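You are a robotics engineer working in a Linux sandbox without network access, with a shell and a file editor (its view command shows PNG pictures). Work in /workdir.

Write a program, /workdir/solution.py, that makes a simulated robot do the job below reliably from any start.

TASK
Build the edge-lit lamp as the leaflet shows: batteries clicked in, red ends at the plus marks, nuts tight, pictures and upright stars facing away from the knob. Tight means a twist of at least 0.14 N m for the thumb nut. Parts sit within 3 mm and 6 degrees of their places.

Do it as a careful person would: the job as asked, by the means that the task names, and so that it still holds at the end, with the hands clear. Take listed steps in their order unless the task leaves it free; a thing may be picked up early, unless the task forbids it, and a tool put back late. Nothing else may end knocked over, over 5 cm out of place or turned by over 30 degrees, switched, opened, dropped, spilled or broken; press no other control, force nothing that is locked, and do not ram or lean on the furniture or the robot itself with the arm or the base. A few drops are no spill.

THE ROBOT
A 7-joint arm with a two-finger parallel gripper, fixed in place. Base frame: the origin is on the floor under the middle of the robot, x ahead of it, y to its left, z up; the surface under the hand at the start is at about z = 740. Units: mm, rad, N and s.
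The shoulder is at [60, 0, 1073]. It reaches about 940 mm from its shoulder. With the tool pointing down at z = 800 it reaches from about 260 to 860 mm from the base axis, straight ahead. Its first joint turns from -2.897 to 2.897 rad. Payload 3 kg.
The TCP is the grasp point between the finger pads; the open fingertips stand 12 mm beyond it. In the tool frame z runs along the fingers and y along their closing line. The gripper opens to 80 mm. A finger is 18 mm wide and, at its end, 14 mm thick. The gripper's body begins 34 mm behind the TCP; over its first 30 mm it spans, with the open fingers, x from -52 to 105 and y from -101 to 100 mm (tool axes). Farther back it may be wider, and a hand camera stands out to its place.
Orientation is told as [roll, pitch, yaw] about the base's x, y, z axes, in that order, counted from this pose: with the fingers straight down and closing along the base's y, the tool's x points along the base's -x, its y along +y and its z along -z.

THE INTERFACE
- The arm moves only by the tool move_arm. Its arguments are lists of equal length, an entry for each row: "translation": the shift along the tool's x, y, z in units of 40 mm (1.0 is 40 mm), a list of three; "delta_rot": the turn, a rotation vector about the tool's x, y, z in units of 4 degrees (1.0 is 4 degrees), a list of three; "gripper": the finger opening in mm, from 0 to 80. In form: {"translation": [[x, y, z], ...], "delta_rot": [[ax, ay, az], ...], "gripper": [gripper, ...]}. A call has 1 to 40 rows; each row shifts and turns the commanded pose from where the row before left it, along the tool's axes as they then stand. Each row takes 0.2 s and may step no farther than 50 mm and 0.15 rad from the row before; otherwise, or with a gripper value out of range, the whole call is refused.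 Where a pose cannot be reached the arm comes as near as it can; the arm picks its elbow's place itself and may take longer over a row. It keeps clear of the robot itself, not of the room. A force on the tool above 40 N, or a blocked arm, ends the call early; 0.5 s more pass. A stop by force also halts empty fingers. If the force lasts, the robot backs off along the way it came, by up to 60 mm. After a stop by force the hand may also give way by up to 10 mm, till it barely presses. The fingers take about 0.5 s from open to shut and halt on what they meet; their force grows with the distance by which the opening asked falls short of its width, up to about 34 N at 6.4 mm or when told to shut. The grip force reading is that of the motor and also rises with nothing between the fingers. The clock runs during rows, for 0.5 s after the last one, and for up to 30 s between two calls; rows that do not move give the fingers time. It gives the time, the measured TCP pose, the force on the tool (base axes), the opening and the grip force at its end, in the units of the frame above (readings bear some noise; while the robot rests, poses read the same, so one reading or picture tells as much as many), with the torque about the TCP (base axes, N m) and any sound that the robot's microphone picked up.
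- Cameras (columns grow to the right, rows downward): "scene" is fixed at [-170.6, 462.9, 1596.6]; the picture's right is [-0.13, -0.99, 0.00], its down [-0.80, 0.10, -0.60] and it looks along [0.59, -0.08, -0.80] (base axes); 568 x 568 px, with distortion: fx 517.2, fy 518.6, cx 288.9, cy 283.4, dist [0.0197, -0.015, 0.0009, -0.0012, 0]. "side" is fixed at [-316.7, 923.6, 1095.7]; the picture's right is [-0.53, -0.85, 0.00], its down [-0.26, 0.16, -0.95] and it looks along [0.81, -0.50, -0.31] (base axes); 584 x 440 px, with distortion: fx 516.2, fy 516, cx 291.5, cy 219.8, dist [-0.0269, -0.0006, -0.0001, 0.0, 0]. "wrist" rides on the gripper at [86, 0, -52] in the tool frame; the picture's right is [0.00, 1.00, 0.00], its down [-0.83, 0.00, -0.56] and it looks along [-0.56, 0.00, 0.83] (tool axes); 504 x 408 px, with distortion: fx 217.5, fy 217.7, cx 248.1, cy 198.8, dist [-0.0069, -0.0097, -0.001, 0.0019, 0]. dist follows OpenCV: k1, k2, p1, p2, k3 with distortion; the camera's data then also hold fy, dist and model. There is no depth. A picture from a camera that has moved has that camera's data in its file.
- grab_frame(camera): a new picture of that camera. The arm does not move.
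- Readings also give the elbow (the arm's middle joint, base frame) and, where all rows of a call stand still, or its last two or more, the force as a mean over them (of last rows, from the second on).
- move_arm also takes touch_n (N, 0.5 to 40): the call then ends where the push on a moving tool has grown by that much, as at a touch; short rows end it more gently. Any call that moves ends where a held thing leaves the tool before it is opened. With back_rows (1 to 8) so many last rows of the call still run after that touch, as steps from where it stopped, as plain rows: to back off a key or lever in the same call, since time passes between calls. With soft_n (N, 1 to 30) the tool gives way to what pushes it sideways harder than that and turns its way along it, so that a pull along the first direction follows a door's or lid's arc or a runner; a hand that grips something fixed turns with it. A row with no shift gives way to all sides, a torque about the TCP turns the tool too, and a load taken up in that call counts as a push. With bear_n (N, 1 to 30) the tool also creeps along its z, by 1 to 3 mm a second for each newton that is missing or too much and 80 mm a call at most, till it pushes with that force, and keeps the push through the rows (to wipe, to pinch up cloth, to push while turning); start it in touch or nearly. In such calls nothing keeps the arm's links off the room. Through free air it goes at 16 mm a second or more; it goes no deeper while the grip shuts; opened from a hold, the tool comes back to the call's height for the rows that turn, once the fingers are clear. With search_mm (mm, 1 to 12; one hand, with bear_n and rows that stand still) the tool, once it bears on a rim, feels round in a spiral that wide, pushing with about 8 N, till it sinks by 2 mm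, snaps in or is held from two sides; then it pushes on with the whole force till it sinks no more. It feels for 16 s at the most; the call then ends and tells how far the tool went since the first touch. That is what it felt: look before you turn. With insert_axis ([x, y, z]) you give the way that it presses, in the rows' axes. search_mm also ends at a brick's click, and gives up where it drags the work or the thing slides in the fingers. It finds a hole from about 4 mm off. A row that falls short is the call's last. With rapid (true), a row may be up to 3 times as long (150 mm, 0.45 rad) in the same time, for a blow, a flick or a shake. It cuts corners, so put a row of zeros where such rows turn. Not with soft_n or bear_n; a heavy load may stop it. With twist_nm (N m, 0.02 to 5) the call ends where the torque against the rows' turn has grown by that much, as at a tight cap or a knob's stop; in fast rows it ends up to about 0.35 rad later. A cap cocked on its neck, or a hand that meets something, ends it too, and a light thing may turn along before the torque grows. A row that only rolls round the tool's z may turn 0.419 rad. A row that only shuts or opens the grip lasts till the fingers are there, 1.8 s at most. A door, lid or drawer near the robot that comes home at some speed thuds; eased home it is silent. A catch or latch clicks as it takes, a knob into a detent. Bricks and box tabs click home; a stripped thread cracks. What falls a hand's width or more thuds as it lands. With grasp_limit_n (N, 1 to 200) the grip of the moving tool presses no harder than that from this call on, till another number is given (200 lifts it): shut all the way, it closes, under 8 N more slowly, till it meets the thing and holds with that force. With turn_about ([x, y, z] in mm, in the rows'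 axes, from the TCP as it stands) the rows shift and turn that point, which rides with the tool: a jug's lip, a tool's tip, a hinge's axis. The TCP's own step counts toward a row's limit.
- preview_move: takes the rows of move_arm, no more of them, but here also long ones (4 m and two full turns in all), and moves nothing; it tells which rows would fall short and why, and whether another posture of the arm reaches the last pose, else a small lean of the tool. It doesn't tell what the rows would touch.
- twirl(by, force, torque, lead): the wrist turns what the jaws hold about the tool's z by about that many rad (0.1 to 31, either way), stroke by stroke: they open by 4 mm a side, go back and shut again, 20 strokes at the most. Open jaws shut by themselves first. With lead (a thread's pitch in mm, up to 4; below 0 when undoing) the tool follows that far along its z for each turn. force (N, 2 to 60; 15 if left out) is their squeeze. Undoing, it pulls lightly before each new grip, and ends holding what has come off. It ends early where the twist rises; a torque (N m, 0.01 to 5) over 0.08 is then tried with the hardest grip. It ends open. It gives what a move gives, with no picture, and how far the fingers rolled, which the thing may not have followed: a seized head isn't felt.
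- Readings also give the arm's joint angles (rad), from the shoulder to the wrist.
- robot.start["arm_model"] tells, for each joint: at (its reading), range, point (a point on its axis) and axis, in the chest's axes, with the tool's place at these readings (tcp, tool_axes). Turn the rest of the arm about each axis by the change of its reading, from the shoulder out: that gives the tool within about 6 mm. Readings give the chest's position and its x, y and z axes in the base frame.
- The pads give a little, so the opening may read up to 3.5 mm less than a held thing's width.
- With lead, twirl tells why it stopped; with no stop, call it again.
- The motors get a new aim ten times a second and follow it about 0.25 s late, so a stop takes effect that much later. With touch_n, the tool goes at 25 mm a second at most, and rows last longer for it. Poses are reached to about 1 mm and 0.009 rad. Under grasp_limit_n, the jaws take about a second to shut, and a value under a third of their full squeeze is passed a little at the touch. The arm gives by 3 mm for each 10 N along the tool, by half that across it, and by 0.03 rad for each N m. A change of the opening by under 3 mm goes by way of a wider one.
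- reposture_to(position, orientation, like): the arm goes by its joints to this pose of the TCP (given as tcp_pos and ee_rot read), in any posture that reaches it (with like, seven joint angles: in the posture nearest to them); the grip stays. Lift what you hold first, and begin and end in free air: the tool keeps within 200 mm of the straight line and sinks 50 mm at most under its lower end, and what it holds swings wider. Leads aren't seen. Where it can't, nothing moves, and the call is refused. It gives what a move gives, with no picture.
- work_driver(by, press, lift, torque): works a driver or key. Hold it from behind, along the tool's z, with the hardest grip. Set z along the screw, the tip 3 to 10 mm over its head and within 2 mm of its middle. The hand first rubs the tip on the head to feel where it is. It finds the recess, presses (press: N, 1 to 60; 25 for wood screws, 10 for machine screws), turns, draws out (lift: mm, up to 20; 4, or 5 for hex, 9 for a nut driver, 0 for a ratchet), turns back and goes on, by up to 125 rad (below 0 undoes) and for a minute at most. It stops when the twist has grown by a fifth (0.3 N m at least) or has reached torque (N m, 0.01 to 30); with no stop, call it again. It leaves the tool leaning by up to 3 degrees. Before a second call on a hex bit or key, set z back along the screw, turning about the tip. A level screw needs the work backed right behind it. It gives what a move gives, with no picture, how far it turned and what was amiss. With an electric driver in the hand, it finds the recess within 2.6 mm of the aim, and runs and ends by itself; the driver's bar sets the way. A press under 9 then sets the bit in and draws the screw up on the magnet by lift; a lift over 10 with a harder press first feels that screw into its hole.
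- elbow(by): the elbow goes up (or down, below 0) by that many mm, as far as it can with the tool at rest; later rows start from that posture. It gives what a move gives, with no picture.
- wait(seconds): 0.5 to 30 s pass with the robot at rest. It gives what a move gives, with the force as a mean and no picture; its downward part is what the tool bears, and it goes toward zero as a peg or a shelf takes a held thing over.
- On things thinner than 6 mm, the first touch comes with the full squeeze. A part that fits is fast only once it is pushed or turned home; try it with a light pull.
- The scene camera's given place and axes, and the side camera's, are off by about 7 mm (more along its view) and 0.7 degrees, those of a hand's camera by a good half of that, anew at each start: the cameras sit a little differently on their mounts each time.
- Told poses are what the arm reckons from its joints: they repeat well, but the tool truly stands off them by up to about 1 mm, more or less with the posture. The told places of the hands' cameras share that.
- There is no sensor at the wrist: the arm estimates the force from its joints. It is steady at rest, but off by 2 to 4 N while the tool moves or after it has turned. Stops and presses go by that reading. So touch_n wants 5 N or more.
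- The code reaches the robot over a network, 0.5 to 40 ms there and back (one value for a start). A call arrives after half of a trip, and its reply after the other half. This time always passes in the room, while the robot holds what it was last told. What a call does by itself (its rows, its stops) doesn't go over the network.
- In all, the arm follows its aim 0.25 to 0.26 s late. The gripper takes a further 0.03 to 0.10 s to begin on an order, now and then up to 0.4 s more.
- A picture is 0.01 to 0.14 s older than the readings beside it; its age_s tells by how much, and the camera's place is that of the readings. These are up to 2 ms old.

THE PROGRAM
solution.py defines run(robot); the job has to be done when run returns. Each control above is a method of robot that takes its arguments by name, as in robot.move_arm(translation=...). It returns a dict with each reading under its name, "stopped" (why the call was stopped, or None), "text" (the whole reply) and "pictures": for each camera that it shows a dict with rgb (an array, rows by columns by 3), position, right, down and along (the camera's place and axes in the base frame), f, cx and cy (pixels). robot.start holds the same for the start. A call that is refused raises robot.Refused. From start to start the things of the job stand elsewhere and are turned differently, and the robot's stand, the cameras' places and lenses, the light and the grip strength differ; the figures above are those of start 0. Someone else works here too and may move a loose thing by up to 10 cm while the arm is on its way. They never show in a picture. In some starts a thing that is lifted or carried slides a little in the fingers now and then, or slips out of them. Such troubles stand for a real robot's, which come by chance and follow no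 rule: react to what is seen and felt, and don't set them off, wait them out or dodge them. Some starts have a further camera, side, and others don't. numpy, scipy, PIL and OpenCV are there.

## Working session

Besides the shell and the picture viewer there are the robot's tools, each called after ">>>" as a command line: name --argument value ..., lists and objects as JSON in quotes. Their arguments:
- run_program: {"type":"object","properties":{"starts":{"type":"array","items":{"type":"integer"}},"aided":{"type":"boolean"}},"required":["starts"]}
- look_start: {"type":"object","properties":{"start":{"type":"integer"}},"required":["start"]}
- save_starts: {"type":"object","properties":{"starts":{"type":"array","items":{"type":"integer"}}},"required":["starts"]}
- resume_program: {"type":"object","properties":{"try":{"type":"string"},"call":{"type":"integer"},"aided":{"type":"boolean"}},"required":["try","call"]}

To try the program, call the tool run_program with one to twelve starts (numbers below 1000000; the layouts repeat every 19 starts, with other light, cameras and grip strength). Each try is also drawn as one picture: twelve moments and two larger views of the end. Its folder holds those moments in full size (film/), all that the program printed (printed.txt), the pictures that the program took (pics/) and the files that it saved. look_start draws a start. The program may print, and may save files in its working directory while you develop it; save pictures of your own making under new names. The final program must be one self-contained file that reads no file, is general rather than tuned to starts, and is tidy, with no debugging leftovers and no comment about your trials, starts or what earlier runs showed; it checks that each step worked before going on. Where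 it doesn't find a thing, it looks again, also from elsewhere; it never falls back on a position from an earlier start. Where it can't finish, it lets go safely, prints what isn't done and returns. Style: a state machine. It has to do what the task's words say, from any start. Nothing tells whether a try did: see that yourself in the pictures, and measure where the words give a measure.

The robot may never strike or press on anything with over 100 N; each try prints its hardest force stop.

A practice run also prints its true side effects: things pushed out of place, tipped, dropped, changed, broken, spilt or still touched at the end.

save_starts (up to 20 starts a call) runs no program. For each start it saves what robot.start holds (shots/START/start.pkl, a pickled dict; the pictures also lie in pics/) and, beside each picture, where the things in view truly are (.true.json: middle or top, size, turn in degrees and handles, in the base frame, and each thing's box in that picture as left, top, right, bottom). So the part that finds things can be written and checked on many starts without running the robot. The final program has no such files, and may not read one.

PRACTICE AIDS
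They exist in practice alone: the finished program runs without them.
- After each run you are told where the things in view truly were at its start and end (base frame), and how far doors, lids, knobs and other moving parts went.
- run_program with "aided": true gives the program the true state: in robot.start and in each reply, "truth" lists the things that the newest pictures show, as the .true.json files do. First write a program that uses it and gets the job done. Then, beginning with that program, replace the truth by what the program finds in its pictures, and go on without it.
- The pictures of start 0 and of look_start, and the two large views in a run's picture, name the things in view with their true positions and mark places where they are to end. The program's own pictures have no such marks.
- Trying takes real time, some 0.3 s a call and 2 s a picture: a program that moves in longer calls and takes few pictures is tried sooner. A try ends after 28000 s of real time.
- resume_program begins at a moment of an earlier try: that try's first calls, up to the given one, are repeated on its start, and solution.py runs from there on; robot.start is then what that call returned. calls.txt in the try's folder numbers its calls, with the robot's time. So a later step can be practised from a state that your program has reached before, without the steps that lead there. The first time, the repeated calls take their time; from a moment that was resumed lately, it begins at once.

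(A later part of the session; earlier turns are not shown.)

```bash
cd /workdir; cat src/f_finder.py src/g_kinds.py
```

```text
# ---------------------------------------------------------------------------- finding and measuring

RESTING = np.array([10, 10, 0.7, 0.004, 0.004, 0.15])


def ring(x, y, z, radius, count=8):
    angles = np.arange(count) * 2 * math.pi / count
    return np.c_[x + radius * np.cos(angles), y + radius * np.sin(angles), np.full(count, z)]


def frame(x, y, z):
    """Points along the four sides of a rectangle."""
    steps = np.array([-0.7, 0, 0.7])
    return np.vstack([lattice((-x, x), steps * y, z), lattice(steps * x, (-y, y), z)])


class Look:
    """How a thing looks from afar: groups of points with the shade that each group should show."""

    def __init__(self, marks, yaws, step=3.0):
        self.marks, self.yaws, self.step = marks, np.asarray(yaws, float), step

    def matches(self, view, height, within, most):
        """The best few level poses at a height, each with a score up to 1."""
        shade, (anchor, *_) = self.marks[0]
        rows, columns = np.nonzero((view.likeness(shade) > 0.5) & view.clear)
        seeds = view.ground(np.c_[columns, rows], height + anchor[2])
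        seeds = np.unique(np.round(seeds[within(seeds), :2] / self.step), axis=0) * self.step
        seeds = seeds[::len(seeds) // 4000 + 1]
        yaws = np.tile(self.yaws, len(seeds))
        spots = np.repeat(in_plan(seeds), len(self.yaws)) - np.exp(1j * yaws) * complex(*anchor[:2])
        scores = np.ones(len(spots))
        for shade, points in self.marks:
            plan = spots[:, None] + np.exp(1j * yaws)[:, None] * in_plan(points)
            heights = np.broadcast_to(height + points[:, 2], plan.shape)
            share = view.probe(shade, np.stack([plan.real, plan.imag, heights], -1)).mean(1)
            keep = share > 0.45
            spots, yaws, scores = spots[keep], yaws[keep], (scores * share ** (1 / len(self.marks)))[keep]
        found = []
        while len(spots) and len(found) < most:
            best = scores.argmax()
            near = np.abs(spots - spots[best]) < 16
            alike = near & (scores > scores[best] - 0.02) & (np.abs(wrap(yaws - yaws[best])) < 0.6)
            spot, yaw = spots[alike].mean(), yaws[best] + wrap(yaws[alike] - yaws[best]).mean()
            found.append((scores[best], flat(spot.real, spot.imag, height, yaw)))
            spots, yaws, scores = spots[~near], yaws[~near], scores[~near]
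        return found


def turns(count, whole=2 * math.pi):
    return np.arange(count) * whole / count


def bar_look(tone):
    return Look([(tone, lattice((-55, 55), (-5, 5), 16)), (tone, lattice(np.arange(-44, 45, 11), (-5, 5), 16)),
                 ("not " + tone, lattice((-69, 69), 0, 12)), ("not " + tone, lattice((-40, 0, 40), (-20, 20), 8)),
                 ("pale", lattice((-70, -35, 0, 35, 70), (-28, 28), 0))],
                turns(48, math.pi))


def rack_look(with_panels):
    def slot(name, xs, zs):
        return lattice(xs, RACK_SLOTS[name], zs)

    return Look([
        ("pink", slot("pink pane", (24, 0, 45), (88, 78))), ("green", slot("green pane", range(-50, 51, 20), (40, 50))),
        ("blue", slot("blue pane", range(-45, 31, 15), (118, 136))),
        ("not green", slot("green pane", (-66, 66), (40, 52))), ("not blue", slot("blue pane", (-66, 66), (105, 115))),
        ("not blue", slot("blue pane", (-30, 0), 162)),
    ] + [("print", np.vstack([slot("left panel", (-62, 0, 62), 26), slot("right panel", (-62, 0, 62), 26),
                              slot("long panel", (-88, 0, 88), 26)]))] * with_panels, turns(90), 4.0)


BASE_LOOK = Look([(tone + " dot", lattice((-74, 74), ROWS[tone], 0)) for tone in ("pink", "green", "blue")]
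                 + [("black", lattice((-96, 96), (-74, 74), (15, 30))),
                    ("pale", np.vstack([lattice((-74, 74), (-26, 2), 0), lattice((-92, 92), (-30, 10), 0)]))], turns(120))
DECK_LOOK = Look([("black", np.vstack([(*KNOB, 26), ring(*KNOB, 26, 9, 3)])), ("wood", lattice((-45, 45), 52, 5)),
                  ("wood", frame(106, 81, 5)), ("not wood", frame(122, 97, 5)),
                  ("black", lattice((-45, 0, 45), list(ROWS.values()), 5))], turns(90))
BATTERY_LOOK = Look([("red", lattice((17, 20), 0, 2)), ("navy", lattice((-20, -12, -4, 5), 0, 2)),
                     ("not navy", np.vstack([lattice((-12, 0), (-14, 14), 0), (-33, 0, 0)])),
                     ("not red", np.vstack([lattice(18, (-14, 14), 0), (32, 0, 0), (0, 0, 2)]))], turns(36), 2.0)
NUT_LOOK = Look([("brass", np.vstack([(0, 0, 12), ring(0, 0, 12, 7)])), ("not brass", ring(0, 0, 9, 19))], [0], 2.0)
MAT_LOOK = Look([("grey", np.vstack([(0, 0, 3), frame(26, 37, 3)])), ("pale", frame(39, 50, 0))], turns(36, math.pi))


def measure(body, views, others, sigma=RESTING, reaches=(6, 3, 2), pivot=None):
    """Fits a body's pose to the edges in the views; sigma holds about the pivot, by default the body's origin.

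    Gives the pose, the share of the outline that was seen where it belongs, and the fit's uncertainty.
    A seventh unknown takes up the blur that makes a whole outline look fatter or thinner.
    """
    pivot = body.pose if pivot is None else pivot
    rest, change = inv(pivot) @ body.pose, np.zeros(7)
    cameras = [inv(view.pose) @ pivot for view in views]
    for reach in reaches:
        edges = [Edges(view, body.at(pivot @ nudge(change[:6]) @ rest), others, reach) for view in views]
        if sum(len(found.points) for found in edges) < 8:
            return body.pose, 0.0, sigma

        def misfit(seven):
            pose = nudge(seven[:6]) @ rest
            return np.concatenate([found.misfit(camera @ pose) for found, camera in zip(edges, cameras)]) + seven[6]

        change, doubt = least_squares(misfit, np.r_[sigma, 0.15], change)
    share = (np.abs(misfit(change)) < 0.8).sum() / sum(found.expected for found in edges)
    return pivot @ nudge(change[:6]) @ rest, share, doubt[:6]


def track(body, view, others, sigma=RESTING):
    """Measures a body that may have shifted by some mm since it was last seen; gives its pose and share."""
    best = measure(body, [view], others, sigma)
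    for x, y, yaw in ((0, 0, 0), (0, 4, 0), (0, -4, 0), (4, 0, 0), (-4, 0, 0), (0, 0, 0.04), (0, 0, -0.04)):
        if best[1] > 0.8:
            break
        again = measure(body.at(body.pose @ flat(x, y, 0, yaw)), [view], others, sigma, (12, 6, 3, 2))
        best = again if again[1] > best[1] + 0.05 else best
    return best[:2]


def slide_of_sheet(view, sheet):
    """The pose of a plain sheet, seen edge-on, that has slid between the fingers; None if it sits as before.

    The sheet's rim shows as a narrow ridge, with a step in colour at each of its corners.
    """
    pads = view.tool @ shift(z=4)
    corners = apply(inv(pads) @ sheet.pose, np.unique(sheet.corners * [1, 0, 1], axis=0))
    corners = corners[np.argsort(np.angle((corners - corners.mean(0)) @ [1, 0, 1j]))]
    eye = apply(inv(pads), view.pose[:3, 3])
    sides = [(a, b) for a, b in zip(corners, np.roll(corners, -1, 0)) if np.cross(b - a, eye - a)[1] > 0]
    ends = np.unique(np.vstack(sides), axis=0)
    points = np.vstack([ends] + [a + (b - a) * np.linspace(0, 1, 25)[1:-1, None] for a, b in sides])
    slides = lattice(np.arange(-8, 8.1), np.arange(-1.5, 7, 1.5), np.arange(-0.4, 0.401, 0.01))
    moved = (points @ [1, 0, 1j]) * np.exp(-1j * slides[:, 2:]) + in_plan(slides)[:, None]
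    moved = np.stack([moved.real, np.broadcast_to(points[:, 1], moved.shape), moved.imag], -1)
    local = apply(inv(view.pose) @ pads, moved)
    where, aside = view.pixels(local), (2 * view.focal[0] / local[..., 2:] + 2) * [1, 0]
    middle, left, right, above, below = (view.colours(where + step) for step in (0, -aside, aside, (0, -1.5), (0, 1.5)))
    seen = (where[..., 1] > 3) & (where[..., 1] < view.project(apply(view.tool, (29, 0, -33)))[1] - 4)
    ridge = np.minimum(np.minimum(norm(middle - left, axis=-1), norm(middle - right, axis=-1)) / 0.12, 1)
    step = np.minimum(norm(above - below, axis=-1) / 0.15, 1)
    rim = (seen * (ridge - 0.3 - step))[:, len(ends):].reshape(len(slides), len(sides), -1)
    lengths = np.abs(np.gradient(where[:, len(ends):, 1].reshape(rim.shape), axis=2))
    scores = ((rim * lengths).sum((1, 2)) + 20 * (seen * (step - 0.5))[:, :len(ends)].sum(1)
              - np.abs(slides) @ [1.5, 2, 60])
    x, z, pitch = slides[scores.argmax()]
    note(' sheet', x, z, round(pitch, 2), round(scores.max() - scores[(np.abs(slides) < (2.5, 2.5, 0.035)).all(1)].max()))
    if scores.max() < scores[(np.abs(slides) < (2.5, 2.5, 0.035)).all(1)].max() + 6:
        return None
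    return pads @ shift(x, 0, z) @ turn(y=pitch) @ inv(pads) @ sheet.pose


# ---------------------------------------------------------------------------- grips and steps

HALF_TURN = turn(z=math.pi)
SIDES = (0.0, math.pi)
SKEWS = (0.0, 0.3, -0.3, 0.6, -0.6)
PRESS_HOVER = 4.0


class Grip:
    """The tool's pose on a part as it holds, and as it picks; only a direct grip can fit the part."""

    def __init__(self, cost, width, hold, skew=0.0, direct=True, roll=0.0):
        self.cost, self.width, self.hold, self.direct = cost, width, hold, direct
        self.span = width / math.cos(skew) + 19 * abs(math.tan(skew)) + 12 * abs(roll)
        tips = apply(hold, (0, 0, FINGERTIP))
        self.pick = shift(*tips + 12 * abs(roll) * UP) @ turn(z=skew) @ turn(x=roll) @ shift(*-tips) @ hold

    def higher(self, height):
        twin = copy.copy(self)
        twin.pick = raised(self.pick, height)
        return twin


def reaching_down(x, y, tips, yaw, lean):
    """A tool pose whose lowest fingertip corner is at a height."""
    return hand_at((x, y, tips + FINGERTIP * math.cos(lean) + 9.5 * abs(math.sin(lean))), yaw, lean)


def bar_grips():
    """A bar is held by its upper half, so that the fingers pass its neighbours. Gripped askew, it turns into line."""
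    grips = [Grip(abs(x) / 60 + 2 * abs(lean) + 8 * abs(skew), 14, reaching_down(x, 0, 8, yaw, lean), skew)
             for x, yaw, lean, skew in product((0, -14, 14, -28, 28, -48, 48), SIDES, (0, 0.2, -0.2, -0.4, -0.62), SKEWS)]
    return grips + [Grip(2 + abs(x) / 60 + 2 * abs(lean) + 5 * abs(roll), 14, reaching_down(x, 0, 6, yaw, lean), 0, False, roll)
                    for x, yaw, lean, roll in product((0, -45, 45), SIDES, (0, -0.3, -0.55), (0.2, -0.2, 0.38, -0.38))]


def battery_grips():
    """A battery is held only with the pads well down its sides, or by its ends."""
    grips = []
    for x, yaw, lean, skew in product((0, -6, 6, -16, 16), SIDES, (0, 0.2, -0.2, -0.4, -0.6), SKEWS):
        hold = reaching_down(x, 0, -7.3, yaw, lean)
        grips.append(Grip(abs(x) / 10 + 2 * abs(lean) + 3 * abs(skew), 14, hold, skew, direct=abs(x) < 10))
    return grips + [Grip(1 + abs(lean) + 3 * abs(skew), 48, reaching_down(0, 0, -6, yaw + math.pi / 2, lean), skew, False)
                    for yaw, lean, skew in product(SIDES, (0, 0.2, -0.2, -0.3, -0.4, -0.55, -0.68), (0, 0.2, -0.2))]


def panel_grips(length):
    grips = []
    for x, yaw, lean in product(np.linspace(-1, 1, 9) * (length / 2 - 20), SIDES, (0, 0.15, 0.3, 0.45, -0.2, -0.4)):
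        pose = reaching_down(x, 0, 15, yaw, lean)
        end = apply(inv(pose), lattice(math.copysign(length / 2, pose[0, 0]), 0, (0, 33)))
        seen = apply(inv(MOUNT), end)
        hidden = (np.abs(seen[:, 1]) > 0.8 * seen[:, 2]).any()
        grips.append(Grip(abs(x) / 80 + abs(lean) + 2 * hidden, 4, pose))
    return grips


def pane_grips(tone):
    corners = np.array(PANE_TOPS[tone], float)
    spots = np.vstack([corners, (corners[1:] + corners[:-1]) / 2])
    inward = unit((0, corners[:, 1].mean() - 40) - spots)
    leans = (0, 0.3, 0.55, 0.66, 0.75, -0.3, -0.55, -0.66, -0.75, -0.85, -0.95, -1.15)
    return [Grip(abs(x) / 60 + abs(lean) + (10 - depth) / 6, 4, hand_at((x, 0, z), yaw, lean))
            for depth in (10, 4) for (x, z), yaw, lean in product(spots + depth * inward, SIDES, leans)]


def deck_grips():
    return [Grip(2 * abs(lean) + 1 - math.cos(yaw + math.pi / 2), 28, reaching_down(*KNOB, DECK_THICKNESS + 2, yaw, lean))
            for yaw, lean in product(turns(24), (0, -0.2, -0.35, -0.5, -0.65))]


def nut_grips():
    return [Grip(3 * abs(lean), 21, reaching_down(0, 0, 3, yaw, lean), direct=lean == 0)
            for yaw, lean in product(turns(12), (0, -0.25, -0.45, -0.65))]


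def post_grips():
    return [Grip(2 * abs(lean), 20, reaching_down(math.copysign(100, x), math.copysign(75, y), 13, yaw, lean))
            for (x, y), yaw, lean in product(STUDS, turns(4), (0, -0.25))]


def pushes(y, tips, gap, leans):
    """Places for the fingers side by side across a thing's y, leaning along it."""
    return [Grip(abs(lean - leans[0]), gap, reaching_down(0, y, tips, side * math.pi / 2, side * lean))
            for side, lean in product((1, -1), leans)]


def presses(part):
    """Places for the shut fingers just above the middle of a part's top."""
    top = part.points[part.points[:, 2] > part.points[:, 2].max() - 0.3]
    x, y, z = top[norm(top - top.mean(0), axis=1).argmin()]
    return [Grip(abs(math.cos(yaw)), 0, reaching_down(x, y, z + PRESS_HOVER, yaw, 0)) for yaw in turns(8)]


BEHIND_GREEN_PANE = [grip for y, tips in product((62, 67), (48, 58)) for grip in pushes(y, tips, 30, (0.2, 0.35, 0.5))]
BEFORE_RACK_STEP = pushes(6, 15, 50, (0.0, 0.15, 0.3))
BEYOND_DECK_SLOT = pushes(ROWS["green"] + 3, DECK_THICKNESS - 3, 0, (0.65,))[1:]


class Kind(Body):
    """A kind of part. It lies with its origin at rest above the table, and goes in by depth, one of its ends first."""

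    def __init__(self, name, solids, grips, depth, flips, ends=(), look=None, rest=0.0, count=1):
        super().__init__(name, solids)
        self.grips, self.depth, self.flips = sorted(grips, key=lambda grip: grip.cost), depth, flips
        self.ends, self.look, self.rest, self.count = ends, look, rest, count
        self.release = RELEASES.get(name, np.eye(4))
        self.depth -= self.release[2, 3]


def make_kinds():
    def ends(length):
        return lattice(span(0, length / 2), 0, 0)

    one_way, either_way = [np.eye(4)], [np.eye(4), HALF_TURN]
    kinds = [
        Kind("battery", battery_solids(), battery_grips(), 8, one_way, (), BATTERY_LOOK, 7.0, len(CLIPS)),
        Kind("deck", deck_solids(), deck_grips(), STUD_TOP - POST_HEIGHT, one_way, np.c_[STUDS, np.zeros(4)],
             DECK_LOOK, BATTEN_HEIGHT),
        Kind("nut", nut_solids(), nut_grips(), STUD_TOP - DECK_TOP, [turn(z=a) for a in turns(8)], (), NUT_LOOK,
             count=len(STUDS)),
    ]
    for tone in ROWS:
        kinds.append(Kind(f"{tone} bar", bar_solids(tone), bar_grips(), 5.8, either_way, ends(120), bar_look(tone)))
        kinds.append(Kind(f"{tone} pane", pane_solids(tone), pane_grips(tone), DECK_TOP - GROOVE_FLOOR, one_way, ends(116)))
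    for name, (length, tone) in PANELS.items():
        kinds.append(Kind(name, panel_solids(length, tone), panel_grips(length), POST_HEIGHT,
                          one_way if name == "star panel" else either_way, ends(length)))
    return {kind.name: kind for kind in kinds}


# The leaflet's steps: a kind of part and its pose in the lamp. The middle bar goes first to leave the fingers room.
STEPS = (
    [(f"{tone} bar", shift(y=ROWS[tone])) for tone in ("pink", "blue", "green")]
    + [("battery", shift(x, CLIP_ROW, CLIP_HEIGHT)) for x in CLIPS]
    + [("long panel", shift(y=77)), ("left panel", flat(-102, 0, 0, math.pi / 2)),
       ("right panel", flat(102, 0, 0, math.pi / 2)), ("star panel", shift(y=-77)), ("deck", shift(z=POST_HEIGHT))]
    + [("nut", shift(x, y, DECK_TOP)) for x, y in STUDS]
    + [(f"{tone} pane", shift(0, ROWS[tone], GROOVE_FLOOR)) for tone in ("blue", "pink", "green")]
)
# Where a close neighbour leaves the fingers no room, a part is let go leaning away from it, and settles by itself.
RELEASES = {"blue bar": turn(x=-0.1), "green bar": turn(x=0.1),
            "pink pane": shift(0, 0.6, 13) @ turn(x=0.055), "green pane": shift(0, 0.5, 9) @ turn(x=0.04)}
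```

```bash
cd /workdir; cat src/h_bench.py src/i_worker.py
```

```text
# ---------------------------------------------------------------------------- the bench

# The leaflet leans back from beyond this distance from the shoulder.
BACK_LIMIT, BACK_SLOPE = 865.0, 0.5
FARTHEST_PART = 930.0


class Bench:
    """What is known about the things on the table."""

    def __init__(self, chain):
        self.chain, self.kinds = chain, make_kinds()
        self.table = 740.0
        self.base, self.rack = Kind("base", base_solids(), post_grips(), 0, ()), Body("rack", rack_solids())
        self.mat = Body("mat", mat_solids())
        self.battens = Body("battens", [box((-80, 80), (-96, 96), (-BATTEN_HEIGHT, 0), "unknown")])
        self.loose, self.fitted = [self.kinds[name].at(None) for name in RACK_SLOTS], {}

    def bodies(self, *without):
        everything = [self.base, self.rack, self.mat, self.battens, *self.loose, *self.fitted.values()]
        return [body for body in everything if body.pose is not None and not any(body is other for other in without)]

    def cloud(self, *without):
        return np.vstack([np.zeros((0, 3))] + [apply(body.pose, body.points) for body in self.bodies(*without)])

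    def named(self, name):
        return [part for part in self.loose if part.name == name]

    def racked(self):
        return [part for part in self.loose if part.name in RACK_SLOTS
                and (part.pose is None or norm((part.pose - self.slot(part.name))[:2, 3]) < 15)]

    def slot(self, name):
        return self.rack.pose @ shift(y=RACK_SLOTS[name])

    def remove(self, part):
        self.loose = [other for other in self.loose if other is not part]
        self.fitted = {step: other for step, other in self.fitted.items() if other is not part}

    def missing(self, name):
        fitted = sum(part.name == name for part in self.fitted.values())
        return self.kinds[name].count - fitted - len(self.named(name))

    def lamp(self):
        """What shows of the lamp from above: its deck once that is on, and its base until then."""
        return next((part for part in self.fitted.values() if part.name == "deck"), self.base)

    def move_lamp(self, pose):
        """Shifts and turns the whole lamp so that what shows of it comes to a pose."""
        shown = self.lamp().pose
        change = flat(*pose[:2, 3], shown[2, 3], yaw_of(pose)) @ inv(shown)
        for body in (self.base, *self.fitted.values()):
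            body.pose = change @ body.pose

    def move_rack(self, pose):
        racked, self.rack.pose = self.racked(), pose
        for part in racked:
            part.pose = self.slot(part.name)

    def filled_rack(self):
        """The rack and what stands in it, as one body."""
        solids = [solid.placed(shift(y=RACK_SLOTS[part.name])) for part in self.racked() for solid in part.solids]
        return Body("rack", self.rack.solids + solids, self.rack.pose)

    def ground_under(self, point):
        """The height of what a small part would lie on at a place."""
        deck = next((part for part in [*self.fitted.values(), *self.loose] if part.name == "deck"), None)
        for body, top in ((deck, DECK_THICKNESS), (self.base, 0.0), (self.mat, MAT_THICKNESS)):
            if body and body.pose is not None and (np.abs(apply(inv(body.pose), point)) < body.corners.max(0))[:2].all():
                return body.pose[2, 3] + top
        return self.table

    def _settled(self, body, pose, view):
        """The pose at which a small part looks the same in a view, but lies on what is under it."""
        if body.name in ("base", "rack", "mat", "deck"):
            return pose
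        ray = pose[:3, 3] - view.pose[:3, 3]
        return shift(*ray * (self.ground_under(pose[:3, 3]) - self.table) / ray[2]) @ pose

    def search(self, body, look, height, views, most=1, near=None, least=0.6):
        """Poses at which the views show a body, the surest first."""
        def within(points):
            return (self.chain.distance(points) < FARTHEST_PART if near is None
                    else norm(points[:, :2] - near[:2], axis=1) < 130 + np.abs(body.corners).max())

        found, poses = [], []
        others = [other for other in self.bodies(*self.racked() * (body.name == "rack")) if other.name != body.name]
        fixtures = [other for other in others if other in (self.rack, self.battens) and body.name != "deck"]
        for view in views:
            for score, pose in look.matches(view, height, within, most + 1):
                pose, share, doubt = measure(body.at(self._settled(body, pose, view)), [view], others)
                if share > least and all(other.distance(pose[None, :3, 3] + 3 * UP) > 0 for other in fixtures):
                    found.append((score * share - 0.1 * norm(doubt[:2]), pose))
        for _, pose in sorted(found, key=lambda match: -match[0]):
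            if all(norm((pose - other)[:2, 3]) > 16 for other in poses):
                poses.append(pose)
        return poses[:most]

    def find_rack(self, views):
        """Looks for the rack by its panes; false if the views don't show it."""
        look = rack_look(with_panels=len(self.racked()) == len(RACK_SLOTS))
        poses = self.search(self.filled_rack(), look, self.table + RACK_FLOOR, views)
        if poses:
            self.move_rack(poses[0])
        return bool(poses)

    def find_parts(self, views, only_missing=False):
        """Renews the list of loose parts as far as the views show the table."""
        for kind in self.kinds.values():
            wanted = self.missing(kind.name) + len(self.named(kind.name))
            if kind.look is None or wanted <= 0 or only_missing and not self.missing(kind.name):
                continue
            fitted = [part.pose for part in self.fitted.values() if part.name == kind.name]
            poses = [pose for pose in self.search(kind, kind.look, self.table + kind.rest, views, kind.count + 1)
                     if all(norm((pose - other)[:2, 3]) > 35 for other in fitted)]
            unseen = [part.pose for part in self.named(kind.name)
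                      if not any(view.shows(view.project(apply(part.pose, part.corners))).all() for view in views)
                      and all(norm((part.pose - pose)[:2, 3]) > 16 for pose in poses)]
            self.loose = [part for part in self.loose if part.name != kind.name]
            self.loose += [kind.at(pose) for pose in (poses + unseen)[:wanted]]
            if kind.name == "deck" and poses and self.battens.pose is None:
                self.battens.pose = poses[0]

    def overreach(self, points):
        """How far the points stand out into where the leaflet may be."""
        return (self.chain.distance(points) - BACK_SLOPE * (points[:, 2] - self.table)).max() - BACK_LIMIT

    def hand_points(self, tool, gap, held=None):
        points = [apply(tool, fingers(round(gap)).corners), apply(tool, PALM.corners)]
        return np.vstack(points + ([apply(tool @ held.pose, held.corners)] if held else []))

    def room(self, tool, gap, cloud):
        """The clearance of the fingers, and that of the rest of the hand."""
        return (fingers(round(gap)).at(tool).distance(cloud),
                min(PALM.at(tool).distance(cloud), apply(tool, PALM.corners)[:, 2].min() - self.table))

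    def arm_room(self, joints, cloud):
        tool, points, _ = self.chain.forward(joints)
        hub = apply(tool, (0, 0, -self.chain.wrist_back))
        centres = [points[5], (points[5] + hub) / 2, *(points[5] + (points[3] - points[5]) * k for k in (0.2, 0.4))]
        tall = cloud[cloud[:, 2] > min(centre[2] for centre in centres) - 65 - FAR]
        return min(norm(tall - centre, axis=1).min(initial=65 + FAR) for centre in centres) - 65


# ---------------------------------------------------------------------------- moving and looking

TRAVEL_HEIGHTS = (62, 80, 105, 135, 175, 215)
SAFE_DESCENT = 55.0


class Worker:
    """The arm at the bench: it travels clear of what is known, and looks."""

    def __init__(self, robot):
        self.arm = Arm(robot)
        self.chain = self.arm.chain
        self.bench = Bench(self.chain)
        self.mount = MOUNT
        self.held, self.held_gap = None, 0.0

    def picture(self):
        return View(self.arm.picture("wrist"), self.arm.pose[:3, 3], self.arm.gap, self.mount)

    def go(self, *goals, **options):
        self.arm.move(*goals, **options)
        self._check()

    def _check(self):
        if self.held and self.arm.gap < self.held_gap - 2.5:
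            name, self.held = self.held.name, None
            raise Setback(f"the {name} slipped out of the fingers")
        if self.arm.stopped:
            raise Setback(f"a move was {self.arm.stopped}")

    def _aloft(self, pose, height):
        """The way from a pose up to a height within reach, and in from the leaflet."""
        bench, gap = self.bench, self.arm.opening
        high = raised(pose, max(0.0, bench.table + height - bench.hand_points(pose, gap, self.held)[:, 2].min()))
        inward = unit((self.chain.shoulder - high[:3, 3]) * [1, 1, 0])
        high = shift(*inward * 1.1 * max(0.0, self.chain.stretch(high) - FULL_STRETCH)) @ high
        return [high, shift(*inward * max(0.0, bench.overreach(bench.hand_points(high, gap, self.held)))) @ high]

    def _free_room(self, joints, cloud):
        """The clearance of the arm, the hand and what it holds, on their way through the air."""
        bench, tool = self.bench, self.chain.forward(joints)[0]
        points = bench.hand_points(tool, self.arm.opening, self.held)
        return min(*bench.room(tool, self.arm.opening, cloud), bench.arm_room(joints, cloud),
                   25 - bench.overreach(points), points[:, 2].min() - bench.table - 35,
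                   self.held.at(tool @ self.held.pose).distance(cloud) if self.held else FAR)

    def _way_room(self, start, end, cloud):
        return min(self._free_room(joints, cloud) for joints in np.linspace(start, end, 3 + int(np.abs(end - start).max() / 0.07)))

    def travel(self, goal):
        """Goes up as far as needed, across by the joints, and down to a pose."""
        cloud, ways = self.bench.cloud(), []
        for height in TRAVEL_HEIGHTS:
            out, back = self._aloft(self.arm.aim, height), self._aloft(goal, height)
            start, end = self.chain.solve(out[1]), self.chain.solve(back[1])
            if end is not None:
                room = self._way_room(self.arm.joints if start is None else start, end, cloud)
                ways.append((min(room, 14), -height, out, back, end))
                if room >= 14:
                    break
        if not ways:
            raise Setback("a place is out of reach")
        _, _, out, back, end = max(ways, key=lambda way: way[:2])
        out = [pose for pose, before in zip(out, [self.arm.aim, *out]) if norm((pose - before)[:3, 3]) > 2]
        if out:
            self.go(*out)
        self.arm.swing(back[1], end)
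        self._check()
        if norm((back[0] - back[1])[:3, 3]) > 2:
            self.go(back[0], speed=80)
        self.go(goal, rest=1, speed=SAFE_DESCENT)

    def view_of(self, point, side=0.0, distance=260.0):
        """A picture of a point from well above it, from the robot's side or another."""
        cloud, yaws = self.bench.cloud(), self.chain.bearing(point) + side + np.array([0, 0.5, -0.5])
        for lift, yaw, lean in product((0, 45, 90, 150), yaws, (-0.3, -0.1, 0.1, 0.3)):
            tool = hand_at((0, 0, 0), yaw, lean)
            tool[:3, 3] = point - apply(tool @ MOUNT, (0, -0.2 * distance, distance))
            tool = raised(tool, lift + max(0.0, self.bench.table + 175 - tool[2, 3]))
            joints = self.chain.solve(tool) if self.chain.stretch(tool) < FULL_STRETCH - 10 else None
            if joints is not None and self._free_room(joints, cloud) > 14:
                self.travel(tool)
                return self.picture()
        raise Setback("there is no place to look from")

    def sweep(self, bearings, distance):
        """Pictures of the table from high above."""
        views, self.arm.opening = [], 0.0
        for bearing in sorted(bearings, reverse=self.chain.bearing(self.arm.pose[:3, 3]) > np.mean(bearings)):
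            tool = hand_at(self.chain.around(bearing, distance, self.bench.table + 320), bearing, -0.22)
            if self.chain.solve(tool) is not None:
                self.travel(tool)
                views.append(self.picture())
        return views

    def stand_clear(self):
        bearing = self.chain.bearing(self.arm.pose[:3, 3])
        self.travel(hand_at(self.chain.around(bearing, 450, self.bench.table + 300), bearing))

    def _outline_of_base(self, view):
        """The base's edges in one view, wherever in it the base shows."""
        base = self.bench.base
        for pose in self.bench.search(base, BASE_LOOK, base.pose[2, 3], [view], near=base.pose[:3, 3]):
            pose, share, _ = measure(base.at(pose), [view], [], np.array([5, 5, 5, 0.01, 0.01, 0.02]), (3, 2))
            if share > 0.75:
                return Edges(view, base.at(pose), [], 2)
        raise Setback("the base was not seen from above")

    def _fit_mount(self, outlines, height_doubt):
        base = self.bench.base

        def misfit(twelve):
            mount, pose = MOUNT @ nudge(twelve[:6]), base.pose @ nudge(twelve[6:])
            return np.concatenate([edges.misfit(inv(edges.view.tool @ mount) @ pose) for edges in outlines])

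        sigma = np.array([4, 4, 4, 0.007, 0.007, 0.007, 10, 10, height_doubt, 0.002, 0.002, 0.1])
        change, _ = least_squares(misfit, sigma, rounds=10)
        if np.percentile(np.abs(misfit(change)), 80) > 1.0:
            raise Setback("the base did not show alike from all sides")
        self.mount, base.pose = MOUNT @ nudge(change[:6]), base.pose @ nudge(change[6:])

    def calibrate(self):
        """Finds the camera's true place on the tool by turning over the base, and the table's height by touch."""
        bench, arm, outlines = self.bench, self.arm, []
        middle = bench.base.pose[:3, 3]
        bearing = self.chain.bearing(middle)
        above = self.chain.around(bearing, min(730.0, self.chain.distance(middle)), bench.table + 125)
        for yaw in (-0.5, 0.0, 0.5, 1.0):
            self.travel(hand_at(above, bearing + yaw * math.pi))
            outlines.append(self._outline_of_base(self.picture()))
        self._fit_mount(outlines, 15.0)
        spot = min(apply(bench.base.pose, lattice((-15, 15), (-50, 10), FINGERTIP)), key=self.chain.distance)
        arm.opening = 0.0
        self.go(hand_at(spot + 30 * UP, bearing + math.pi), hand_at(spot + 9 * UP, bearing + math.pi), rest=2, speed=SAFE_DESCENT)
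        if arm.feel(-18 * UP):
            raise Setback("the base plate was not felt")
        bench.base.pose[2, 3] = arm.pose[2, 3] - FINGERTIP - 0.2
        bench.table = bench.base.pose[2, 3] - PLATE_HEIGHT
        self.go(raised(arm.aim, 10))
        self._fit_mount(outlines, 0.1)
```

```bash
cd /workdir; cat src/j_planner.py src/k_handler.py
```

```text
# ---------------------------------------------------------------------------- choosing grips

HOVER = 45.0


class Plan:
    """A part, the grip to take it with, and the pose that it is to get."""

    def __init__(self, part, grip, opening, goal, cost):
        self.part, self.grip, self.opening, self.goal, self.cost = part, grip, opening, goal, cost


def strain(bench, tool, gap, cloud, least, leeway=35.0):
    """How awkward it is to come straight down to a tool pose; infinite where that can't be done."""
    chain, poses = bench.chain, [raised(tool, height) for height in (0, 12, 28, HOVER)]
    slack = FULL_STRETCH - max(map(chain.stretch, poses))
    if slack < 0 or bench.overreach(bench.hand_points(tool, gap)) > leeway:
        return math.inf
    near = cloud[norm(cloud - tool[:3, 3], axis=1) < 330]
    finger_room, palm_room = np.min([bench.room(pose, gap, near) for pose in poses], 0)
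    joints = chain.solve(tool) if finger_room > least and palm_room > 2 else None
    arm_room = -1 if joints is None else bench.arm_room(joints, cloud)
    if arm_room < 0:
        return math.inf
    return sum(2 * max(0.0, 1 - room / ample) ** 2
               for room, ample in ((finger_room, 3), (palm_room, 7), (palm_room, 14), (arm_room, 20), (slack, 12)))


def pick_strain(bench, part, grip, cloud):
    """The strain of a pick, and the opening to come down with."""
    tool, points = part.pose @ grip.pick, apply(part.pose, part.points)
    if PALM.at(tool).distance(points) < 4:
        return math.inf, None
    for spare, extra in ((14, 0.0), (9, 0.3), (5, 1.0)):
        cost = strain(bench, tool, grip.span + spare, cloud, 0.3, max(35.0, bench.overreach(points)))
        if cost < math.inf:
            return cost + extra, grip.span + spare
    return math.inf, None


def best_plan(bench, parts, goals, direct=True):
    """The easiest way to bring one of the parts to one of the goals, or None."""
    best = None
    for part in parts:
        cloud = bench.cloud(part)
        above = cloud[cloud[:, 2] > apply(part.pose, part.corners)[:, 2].min() + 1.5]
        for grip in part.grips:
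            if best and grip.cost >= best.cost - 0.1:
                break
            cost, opening = pick_strain(bench, part, grip, above) if grip.direct or not direct else (math.inf, None)
            for goal in goals:
                if grip.cost + cost < (best.cost - 0.1 if best else math.inf):
                    total = grip.cost + cost + strain(bench, goal @ grip.hold, grip.width, cloud, 0.0)
                    if total < (best.cost if best else math.inf):
                        best = Plan(part, grip, opening, goal, total)
    return best


def best_push(bench, body, grips):
    """The easiest of the places from which the fingers can push a body, or None."""
    cloud = bench.cloud(body, bench.battens) if body.name == "deck" else bench.cloud()
    costs = [grip.cost + strain(bench, body.pose @ grip.hold, grip.width, cloud, 1.5) for grip in grips]
    return grips[np.argmin(costs)] if min(costs) < math.inf else None


# ---------------------------------------------------------------------------- choosing places

CELL = 5.0
STUD_REACH = 788.0
TWIRL_RADIUS, TWIRL_HEIGHT = 120.0, 95.0
# The green pane goes in from the side, best from the lamp's left; the wrist is then about here in the lamp's plan.
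WRIST_AT_GREEN_PANE = -195 - 40j
BASE_OUTLINE = in_plan(np.vstack([lattice((-110, 110), np.linspace(-85, 85, 12), 0),
                                  lattice(np.linspace(-110, 110, 15), (-85, 85), 0)]))


class Floor:
    """A plan of the table, with the cells that show something other than the table or a known thing."""

    def __init__(self, bench, views):
        self.bench = bench
        self.corner = in_plan(bench.base.pose[:3, 3]) - (700 + 700j)
        steps = np.arange(0, 1400, CELL)
        self.spots = self.corner + steps + 1j * steps[:, None]
        points = np.stack([self.spots.real, self.spots.imag, np.full(self.spots.shape, bench.table)], -1)
        bare = np.max([view.probe("table", points, unseen=0.0) for view in views], 0) > 0.5
        self.strange = np.zeros(bare.shape, np.uint8)
        strange = ~bare & (self.clearance(bench.bodies()) > 25)
        self.strange = cv2.morphologyEx(strange.astype(np.uint8), cv2.MORPH_OPEN, np.ones((2, 2), np.uint8))

    def _cells(self, spots):
        cells = (spots - self.corner) / CELL
        return np.clip(np.rint(np.stack([cells.real, cells.imag], -1)), 0, len(self.spots) - 1).astype(np.int32)

    def clearance(self, bodies):
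        """Each cell's distance from the bodies and from anything strange."""
        taken = self.strange.copy()
        for body in bodies:
            cv2.fillConvexPoly(taken, cv2.convexHull(self._cells(in_plan(apply(body.pose, body.corners)))), 1)
        return CELL * cv2.distanceTransform(1 - taken, cv2.DIST_L2, 5)

    def read(self, plan, spots):
        cells = self._cells(spots)
        return plan[cells[..., 1], cells[..., 0]]

    def margins(self, spots, yaws):
        """For places of the base: by how much the hand can reach all studs and twirl there clear of the panes."""
        bench = self.bench
        studs = spots[:, None] + np.exp(1j * yaws)[:, None] * in_plan(STUDS)
        cloud = bench.cloud()
        tall = in_plan(cloud[cloud[:, 2] > bench.table + TWIRL_HEIGHT])
        room = np.full(studs.shape, np.inf)
        for spot in np.unique(np.round(tall / 4)) * 4:
            room = np.minimum(room, np.abs(studs - spot))
        return np.minimum(STUD_REACH - np.abs(studs - in_plan(bench.chain.shoulder)), room - TWIRL_RADIUS).min(1)

    def base_margin(self):
        pose = self.bench.base.pose
        return self.margins(in_plan([pose[:3, 3]]), np.array([yaw_of(pose)]))[0]

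    def _base_goals(self):
        """Shifts and turns that bring the base to a good place, and how poor each place is."""
        bench, start = self.bench, self.bench.base.pose
        moves = lattice(np.arange(-240, 241, 10), np.arange(-240, 241, 10), np.arange(-1.4, 1.41, 0.1))
        spots, yaws = in_plan(start[:3, 3]) + in_plan(moves), yaw_of(start) + moves[:, 2]
        margins = self.margins(spots, yaws)
        wrist = np.abs(spots + np.exp(1j * yaws) * WRIST_AT_GREEN_PANE - in_plan(bench.chain.shoulder))
        costs = (np.abs(in_plan(moves)) / 100 + 1.5 * np.abs(moves[:, 2]) - np.minimum(margins, 25) / 40
                 + 4 * (wrist > 745) + np.maximum(0, 520 - wrist) / 30)
        return moves[margins > 7], costs[margins > 7]

    def base_way(self):
        """Poses along which the base can slide to a good place, and the small parts that are in its way."""
        bench, start = self.bench, self.bench.base.pose
        small = [part for part in bench.loose if part.look and part.name != "deck"]
        plan, shares = self.clearance(bench.bodies(bench.base, *small)), np.linspace(0, 1, 9)
        moves, costs = self._base_goals()
        for bend, swerve in product((0, 0.15, -0.15, 0.3, -0.3, 0.45, -0.45), (0, 0.2, -0.2)):
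            bulge = 4 * shares * (1 - shares)
            spots = in_plan(start[:3, 3]) + in_plan(moves)[:, None] * (shares + 1j * bend * bulge)
            headings = np.exp(1j * (yaw_of(start) + moves[:, 2:] * shares + swerve * bulge))
            rooms = self.read(plan, spots[..., None] + headings[..., None] * BASE_OUTLINE).min(2)
            free = (rooms.min(1) >= np.minimum(CELL, rooms[:, 0])) & (rooms[:, -1] >= 2 * CELL)
            if free.any():
                break
        else:
            raise Setback("there is no place within reach for the base")
        spots, headings = spots[free], headings[free]
        blocks = np.zeros((len(small), len(spots)), bool)
        for row, part in zip(blocks, small):
            local = (in_plan(apply(part.pose, part.points[::12])) - spots[..., None]) / headings[..., None]
            apart = np.maximum(np.abs(local.real) - 110, np.abs(local.imag) - 85).min(2)
            row[:] = (apart[:, 1:].min(1) < np.minimum(8, apart[:, 0])) | (apart[:, -1] < 22)
        best = np.argmin(costs[free] + blocks.sum(0) - np.minimum(rooms[free, 1:], 25).mean(1) / 12)
        way = [flat(spot.real, spot.imag, start[2, 3], np.angle(way)) for spot, way in zip(spots[best], headings[best])]
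        return way, [part for part, row in zip(small, blocks) if row[best]]

    def parking(self, part, shunned=()):
        """Poses for a part on bare table within easy reach, clear of the shunned bodies too."""
        bench = self.bench
        plan = self.clearance([*bench.bodies(part), *shunned])
        tall = self.clearance([bench.base, bench.rack, *shunned])
        distances = np.abs(self.spots - in_plan(bench.chain.shoulder))
        spots = self.spots[(distances > 400) & (distances < 740) & (plan > 20)]
        ease = (np.minimum(self.read(tall, spots), 70) / 4 - np.abs(spots - in_plan(bench.base.pose[:3, 3])) / 60)
        poses = []
        for yaw in turns(4, math.pi):
            outline = spots[:, None] + np.exp(1j * yaw) * in_plan(part.points[::12])
            room = self.read(plan, outline).min(1, initial=np.inf)
            if len(spots) and room.max() > 15:
                spot = spots[np.argmax(np.minimum(room, 35) + ease - 100 * (room <= 15))]
                poses += [flat(spot.real, spot.imag, bench.table + part.rest, yaw + side) for side in SIDES]
        return poses


# ---------------------------------------------------------------------------- handling parts

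STANDING = np.array([5, 5, 0.3, 0.001, 0.001, 0.04])
FIRMLY_HELD = np.array([2.0, 0.25, 0.6, 0.004, 0.01, 0.004])
SLID = np.array([6.0, 0.25, 6.0, 0.004, 0.2, 0.004])
SEATED = np.array([0.6, 0.6, 4.0, 0.01, 0.04, 0.005])
SEAT_TOLERANCE = 1.8
THREAD_LENGTH, THREAD_PITCH = 4.7, 0.8
THREAD_ANGLE = 2 * math.pi * THREAD_LENGTH / THREAD_PITCH
# Twists to ask for, call by call; the later ones suit a weak grip.
NUT_TORQUES = (0.19, 0.19, 0.19, 0.165, 0.145)


def size_of(change):
    """One figure for a shift and a turn: the turn counts as the shift that it gives 100 mm out."""
    return norm(change * [1, 1, 1, 100, 100, 100])


class Handler(Worker):
    """Takes parts up and puts them into their places."""

    def _tracked(self, body, view, sigma, *members):
        """The pose at which a view shows a body, or None."""
        others = self.bench.bodies(body, *members) + ([self.held.at(view.tool @ self.held.pose)] if self.held else [])
        pose, share = track(body, view, others, sigma)
        note(' seen', body.name, six(body.pose, pose), round(share, 2))
        if share > 0.6 or share > 0.4 and size_of(offset(body.pose, pose)) < 3:
            return flat(*pose[:3, 3], yaw_of(body.pose if body.name == "nut" else pose))
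        return None

    def sight(self, body, view):
        """Renews a body's pose, or that of what it stands in; false if the view doesn't show it there."""
        bench = self.bench
        if body in (bench.rack, *bench.racked()):
            pose = self._tracked(bench.filled_rack(), view, STANDING, bench.rack, *bench.racked())
            if pose is not None:
                bench.move_rack(raised(pose, bench.table + RACK_FLOOR - pose[2, 3]))
        elif body in (bench.base, *bench.fitted.values()):
            pose = self._tracked(bench.lamp(), view, STANDING)
            if pose is not None:
                bench.move_lamp(pose)
        else:
            pose = self._tracked(body, view, RESTING)
            if pose is not None:
                body.pose = pose
        return pose is not None

    def look_at_lamp(self):
        """Finds the lamp anew from above, and gives the picture."""
        bench = self.bench
        for side, distance in ((0.0, 230.0), (0.9, 300.0), (-0.9, 300.0)):
            lamp = bench.lamp()
            view = self.view_of(lamp.pose[:3, 3] + 30 * UP, side, distance)
            if self.sight(bench.base, view):
                return view
            look = BASE_LOOK if lamp is bench.base else DECK_LOOK
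            for pose in bench.search(lamp, look, lamp.pose[2, 3], [view], near=lamp.pose[:3, 3]):
                bench.move_lamp(pose)
                return view
        raise Setback("the lamp was not found")

    def look_at_rack(self):
        """Finds the rack anew from above, and gives the picture."""
        bench = self.bench
        for side in (0.0, 0.9, -0.9):
            view = self.view_of(bench.rack.pose[:3, 3] + 50 * UP, side, 300.0)
            if self.sight(bench.rack, view) or bench.find_rack([view]):
                return view
        raise Setback("the rack was not found")

    def shows_in_place(self, part, view):
        """Whether a view shows a part at its pose; None where too little of it could show."""
        others = self.bench.bodies(part)
        if Edges(view, part, others, 2).expected < 25:
            return None
        pose, share, _ = measure(part, [view], others, SEATED, (4, 2))
        (share < 0.7 or part is self.bench.fitted.get(max(self.bench.fitted, default=0))) and note(' SEATED', part.name, six(part.pose, pose), round(share, 2))
        return share > (0.25 if part.name == "nut" else 0.5) and abs(pose[2, 3] - part.pose[2, 3]) < 4.5

    def sight_held(self, view):
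        """Measures how the part sits in the fingers; it may have slid."""
        held, others = self.held.at(view.tool @ self.held.pose), self.bench.bodies()
        pose, share, _ = measure(held, [view], others, FIRMLY_HELD, (6, 3, 2), view.tool)
        note(' held', six(view.tool, pose @ inv(self.held.pose)), round(share, 2))
        if held.name in RACK_SLOTS and held.solids[0].shade != "print":
            slid = slide_of_sheet(view, held)
            pose = pose if slid is None else slid
        elif share < 0.85:
            slid, slid_share, _ = measure(held, [view], others, SLID, (16, 10, 6, 3, 2), view.tool)
            note(' slid', six(view.tool, slid @ inv(self.held.pose)), round(slid_share, 2))
            pose = slid if slid_share > max(0.72, share + 0.25) else pose
        self.held.pose = inv(view.tool) @ pose

    def approach(self, body, grip, opening, height):
        """Has a close look at a body, and brings the fingers to a height over their place; gives that place."""
        bench, tool = self.bench, body.pose @ grip.pick
        tops = [apply(part.pose, part.corners)[:, 2].max() for part in bench.racked() if body in (bench.rack, *bench.racked())]
        hover = raised(tool, max(HOVER, max(tops, default=0) + 20 - tool[2, 3]))
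        self.travel(hover)
        if not self.sight(body, self.picture()):
            raise Setback(f"the {body.name} is not where it was")
        tool, self.arm.opening = body.pose @ grip.pick, opening
        self.go(raised(tool, hover[2, 3] - tool[2, 3]), raised(tool, height), speed=SAFE_DESCENT, rest=1)
        return tool

    def come_down(self, body, grip, opening):
        """Brings the open fingers down to their place at a body; gives that place."""
        arm, tool = self.arm, self.approach(body, grip, opening, 22)
        if not arm.feel(-22 * UP, speed=18) and arm.pose[2, 3] > tool[2, 3] + 4:
            arm.feel((tool[2, 3] - arm.aim[2, 3]) * UP)
            if arm.pose[2, 3] > tool[2, 3] + 4:
                raise Setback(f"the fingers met something on the way down to the {body.name}")
        return tool

    def grasp(self, plan):
        tool = self.come_down(plan.part, plan.grip, plan.opening)
        self.arm.grip(0)
        if not max(1.5, plan.grip.width - 4) < self.arm.gap < plan.grip.width + 2:
            raise Setback(f"the {plan.part.name} was not gripped")
        return tool

    def take(self, plan):
        arm, tool = self.arm, self.grasp(plan)
        self.held = plan.part.at(shift(*offset(arm.pose, tool)[:3] * [1, 0, 1]) @ inv(plan.grip.hold))
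        self.held_gap = arm.gap
        self.bench.remove(plan.part)
        self.go(raised(arm.aim, 35), speed=40)

    def slide_base(self, plan, way):
        self.grasp(plan)
        hold = inv(self.bench.base.pose) @ self.arm.aim
        self.go(*[pose @ hold for pose in way[1:]], speed=30, rest=1)
        self.bench.move_lamp(way[-1])
        self.let_go()

    def push(self, body, grips, distance):
        """Pushes a body along its own y with the sides of the fingers; gives the pose that it should then have."""
        grip = best_push(self.bench, body, grips)
        if grip is None:
            raise Setback(f"the {body.name} can't be pushed")
        self.come_down(body, grip, grip.width)
        way = body.pose[:3, 1] * np.sign(distance)
        free = self._free_way(way) if body is self.bench.rack else 0
        self.go(shift(*way * (free + abs(distance))) @ self.arm.aim, speed=25, rest=1)
        self.go(shift(*3 * UP - 3 * way) @ self.arm.aim, raised(self.arm.aim, 40), speed=50)
        return shift(*way * abs(distance)) @ body.pose

    def _free_way(self, way):
        """How far the fingers can go before they meet the rack or what stands in it."""
        rack, hand = self.bench.filled_rack(), apply(self.arm.pose, fingers(round(self.arm.gap)).points)
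        return next((step for step in range(1, 25) if rack.distance(hand + step * way) < 0.5), 25)

    def press(self, part):
        """Presses a fitted part home with the shut fingers; gives how far it still stands proud, or None."""
        grip = best_push(self.bench, part, presses(part))
        if grip is None:
            return None
        arm, tool = self.arm, self.approach(part, grip, 0.0, 14)
        arm.feel(-(20 + PRESS_HOVER) * UP, touch_n=22)
        proud = arm.pose[2, 3] - tool[2, 3] + PRESS_HOVER
        self.go(raised(arm.aim, 30), speed=50)
        return proud

    def _tool_for(self, seat):
        return self.bench.base.pose @ seat @ inv(self.held.pose)

    def align(self, seat):
        """Brings the held part over its seat in the lamp, by what the camera shows of both."""
        height = self.held.depth + 9
        self.travel(raised(self._tool_for(seat), height))
        for _ in range(3):
            view = self.picture()
            if not self.sight(self.bench.base, view):
                raise Setback("the lamp is not where it was")
            self.sight_held(view)
            hover = raised(self._tool_for(seat), height)
            if size_of(offset(self.arm.aim, hover)) < 2.5:
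                return
            self.go(hover, rest=1, speed=50)

    def _end_first(self, seat):
        """Tool poses that sway the held part's far end into its opening, and then its near end."""
        part, tool = self.held, inv(self.held.pose)
        lead = max(part.ends, key=lambda end: norm(end - tool[:3, 3]))
        along, length = unit(lead), 2 * norm(lead)
        across, swing = np.cross(UP, along), 1.6 + 0.008 * tool[2, 3]
        slide = 0.0 if part.name == "deck" else 1 + 0.005 * tool[2, 3]

        def pose(height, tilt, inward, aside=0.0, veer=0.0):
            spot = lead + (part.depth + height) * UP - inward * slide * along + aside * across
            return (self.bench.base.pose @ seat @ shift(*spot) @ turn(*(tilt * across + veer * UP) / length)
                    @ shift(*-lead) @ tool)

        sway = swing * np.array([1, 1, 0, -1, -1, 0] * 4)
        return ([pose(height, 5, 2) for height in (8, 8, 6, 4, 2.5, 2.5)]
                + [pose(height, 5, 2, aside=aside) for height, aside in zip(np.linspace(2.5, -3.5, len(sway)), sway)]
                + [pose(-3.5, 5, -0.8)] * 2
                + [pose(-3.5, tilt, -0.8, veer=veer) for tilt, veer in zip(np.linspace(5, 0, len(sway)), sway)]
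                + [pose(-3.5, 0, 0)] * 2)

    def _circling(self, seat):
        """Tool poses that circle the held nut down onto its stud."""
        tool, heights = self._tool_for(seat), self.held.depth + np.linspace(2, -2.5, 24)
        return [shift(1.3 * math.cos(k), 1.3 * math.sin(k), height) @ tool for k, height in enumerate(heights)] + [
            raised(tool, heights[-1])]

    def click_in(self, seat):
        """Presses the held battery into its clip; false if it didn't click."""
        self.go(raised(self._tool_for(seat), self.held.depth + 5), speed=40, rest=1)
        self.arm.feel(-(self.held.depth + 9) * UP, touch_n=24)
        note(' short', round(self.arm.pose[2, 3] - self._tool_for(seat)[2, 3], 1), self.arm.heard)
        return "snap" in self.arm.heard

    def lower(self, seat):
        """Lowers the held part into its seat, or a nut to where its thread begins; gives how far short it stopped."""
        arm, name = self.arm, self.held.name
        self.go(*(self._circling(seat) if name == "nut" else self._end_first(seat)), speed=40)
        note(' entered', six(arm.aim, arm.pose))
        bottom = self._tool_for(seat)[2, 3] + (THREAD_LENGTH if name == "nut" else 0)
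        for _ in range(2):
            arm.feel((bottom - 2.5 - arm.aim[2, 3]) * UP)
            note(' short', round(arm.pose[2, 3] - bottom, 1))
            if arm.pose[2, 3] < bottom + SEAT_TOLERANCE:
                break
        return arm.pose[2, 3] - bottom

    def tighten(self):
        """Turns the nut between the fingers until its twist holds; gives the angle that this took."""
        arm, rolled, self.held = self.arm, 0.0, None
        for torque in NUT_TORQUES:
            rolled += arm.twirl(by=31, force=60, torque=torque, lead=THREAD_PITCH * (rolled < THREAD_ANGLE))
            if "torque asked" in str(arm.stopped):
                arm.grip(0)
                self.go(arm.aim @ turn(z=0.3), rest=1)
                return rolled
        raise Setback("the nut did not get tight")

    def put_down(self, goal):
        """Sets the held part down outside the lamp."""
        part = self.held
        self.travel(raised(goal @ inv(part.pose), 35))
        self.go(raised(self.arm.aim, -5 if part.name in RACK_SLOTS else -22), speed=40)
        self.arm.feel(((goal @ inv(part.pose) - self.arm.aim)[2, 3] - 3) * UP, speed=12, touch_n=6)
        self.let_go()
        self.bench.loose.append(part.at(goal))

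    def let_go(self):
        """Opens the fingers as far as there is room, and draws them off along the part."""
        arm, cloud = self.arm, self.bench.cloud(self.bench.base if self.held is None else None)
        way = (arm.pose @ self.held.pose)[:3, 2] if self.held else UP
        self.held = None
        arm.grip(next((arm.gap + spare for spare in (12, 8, 5)
                       if self.bench.room(raised(arm.pose, 3), arm.gap + spare, cloud)[0] > 1), arm.gap + 3.2))
        self.go(shift(*30 * way) @ arm.aim, speed=50)
```

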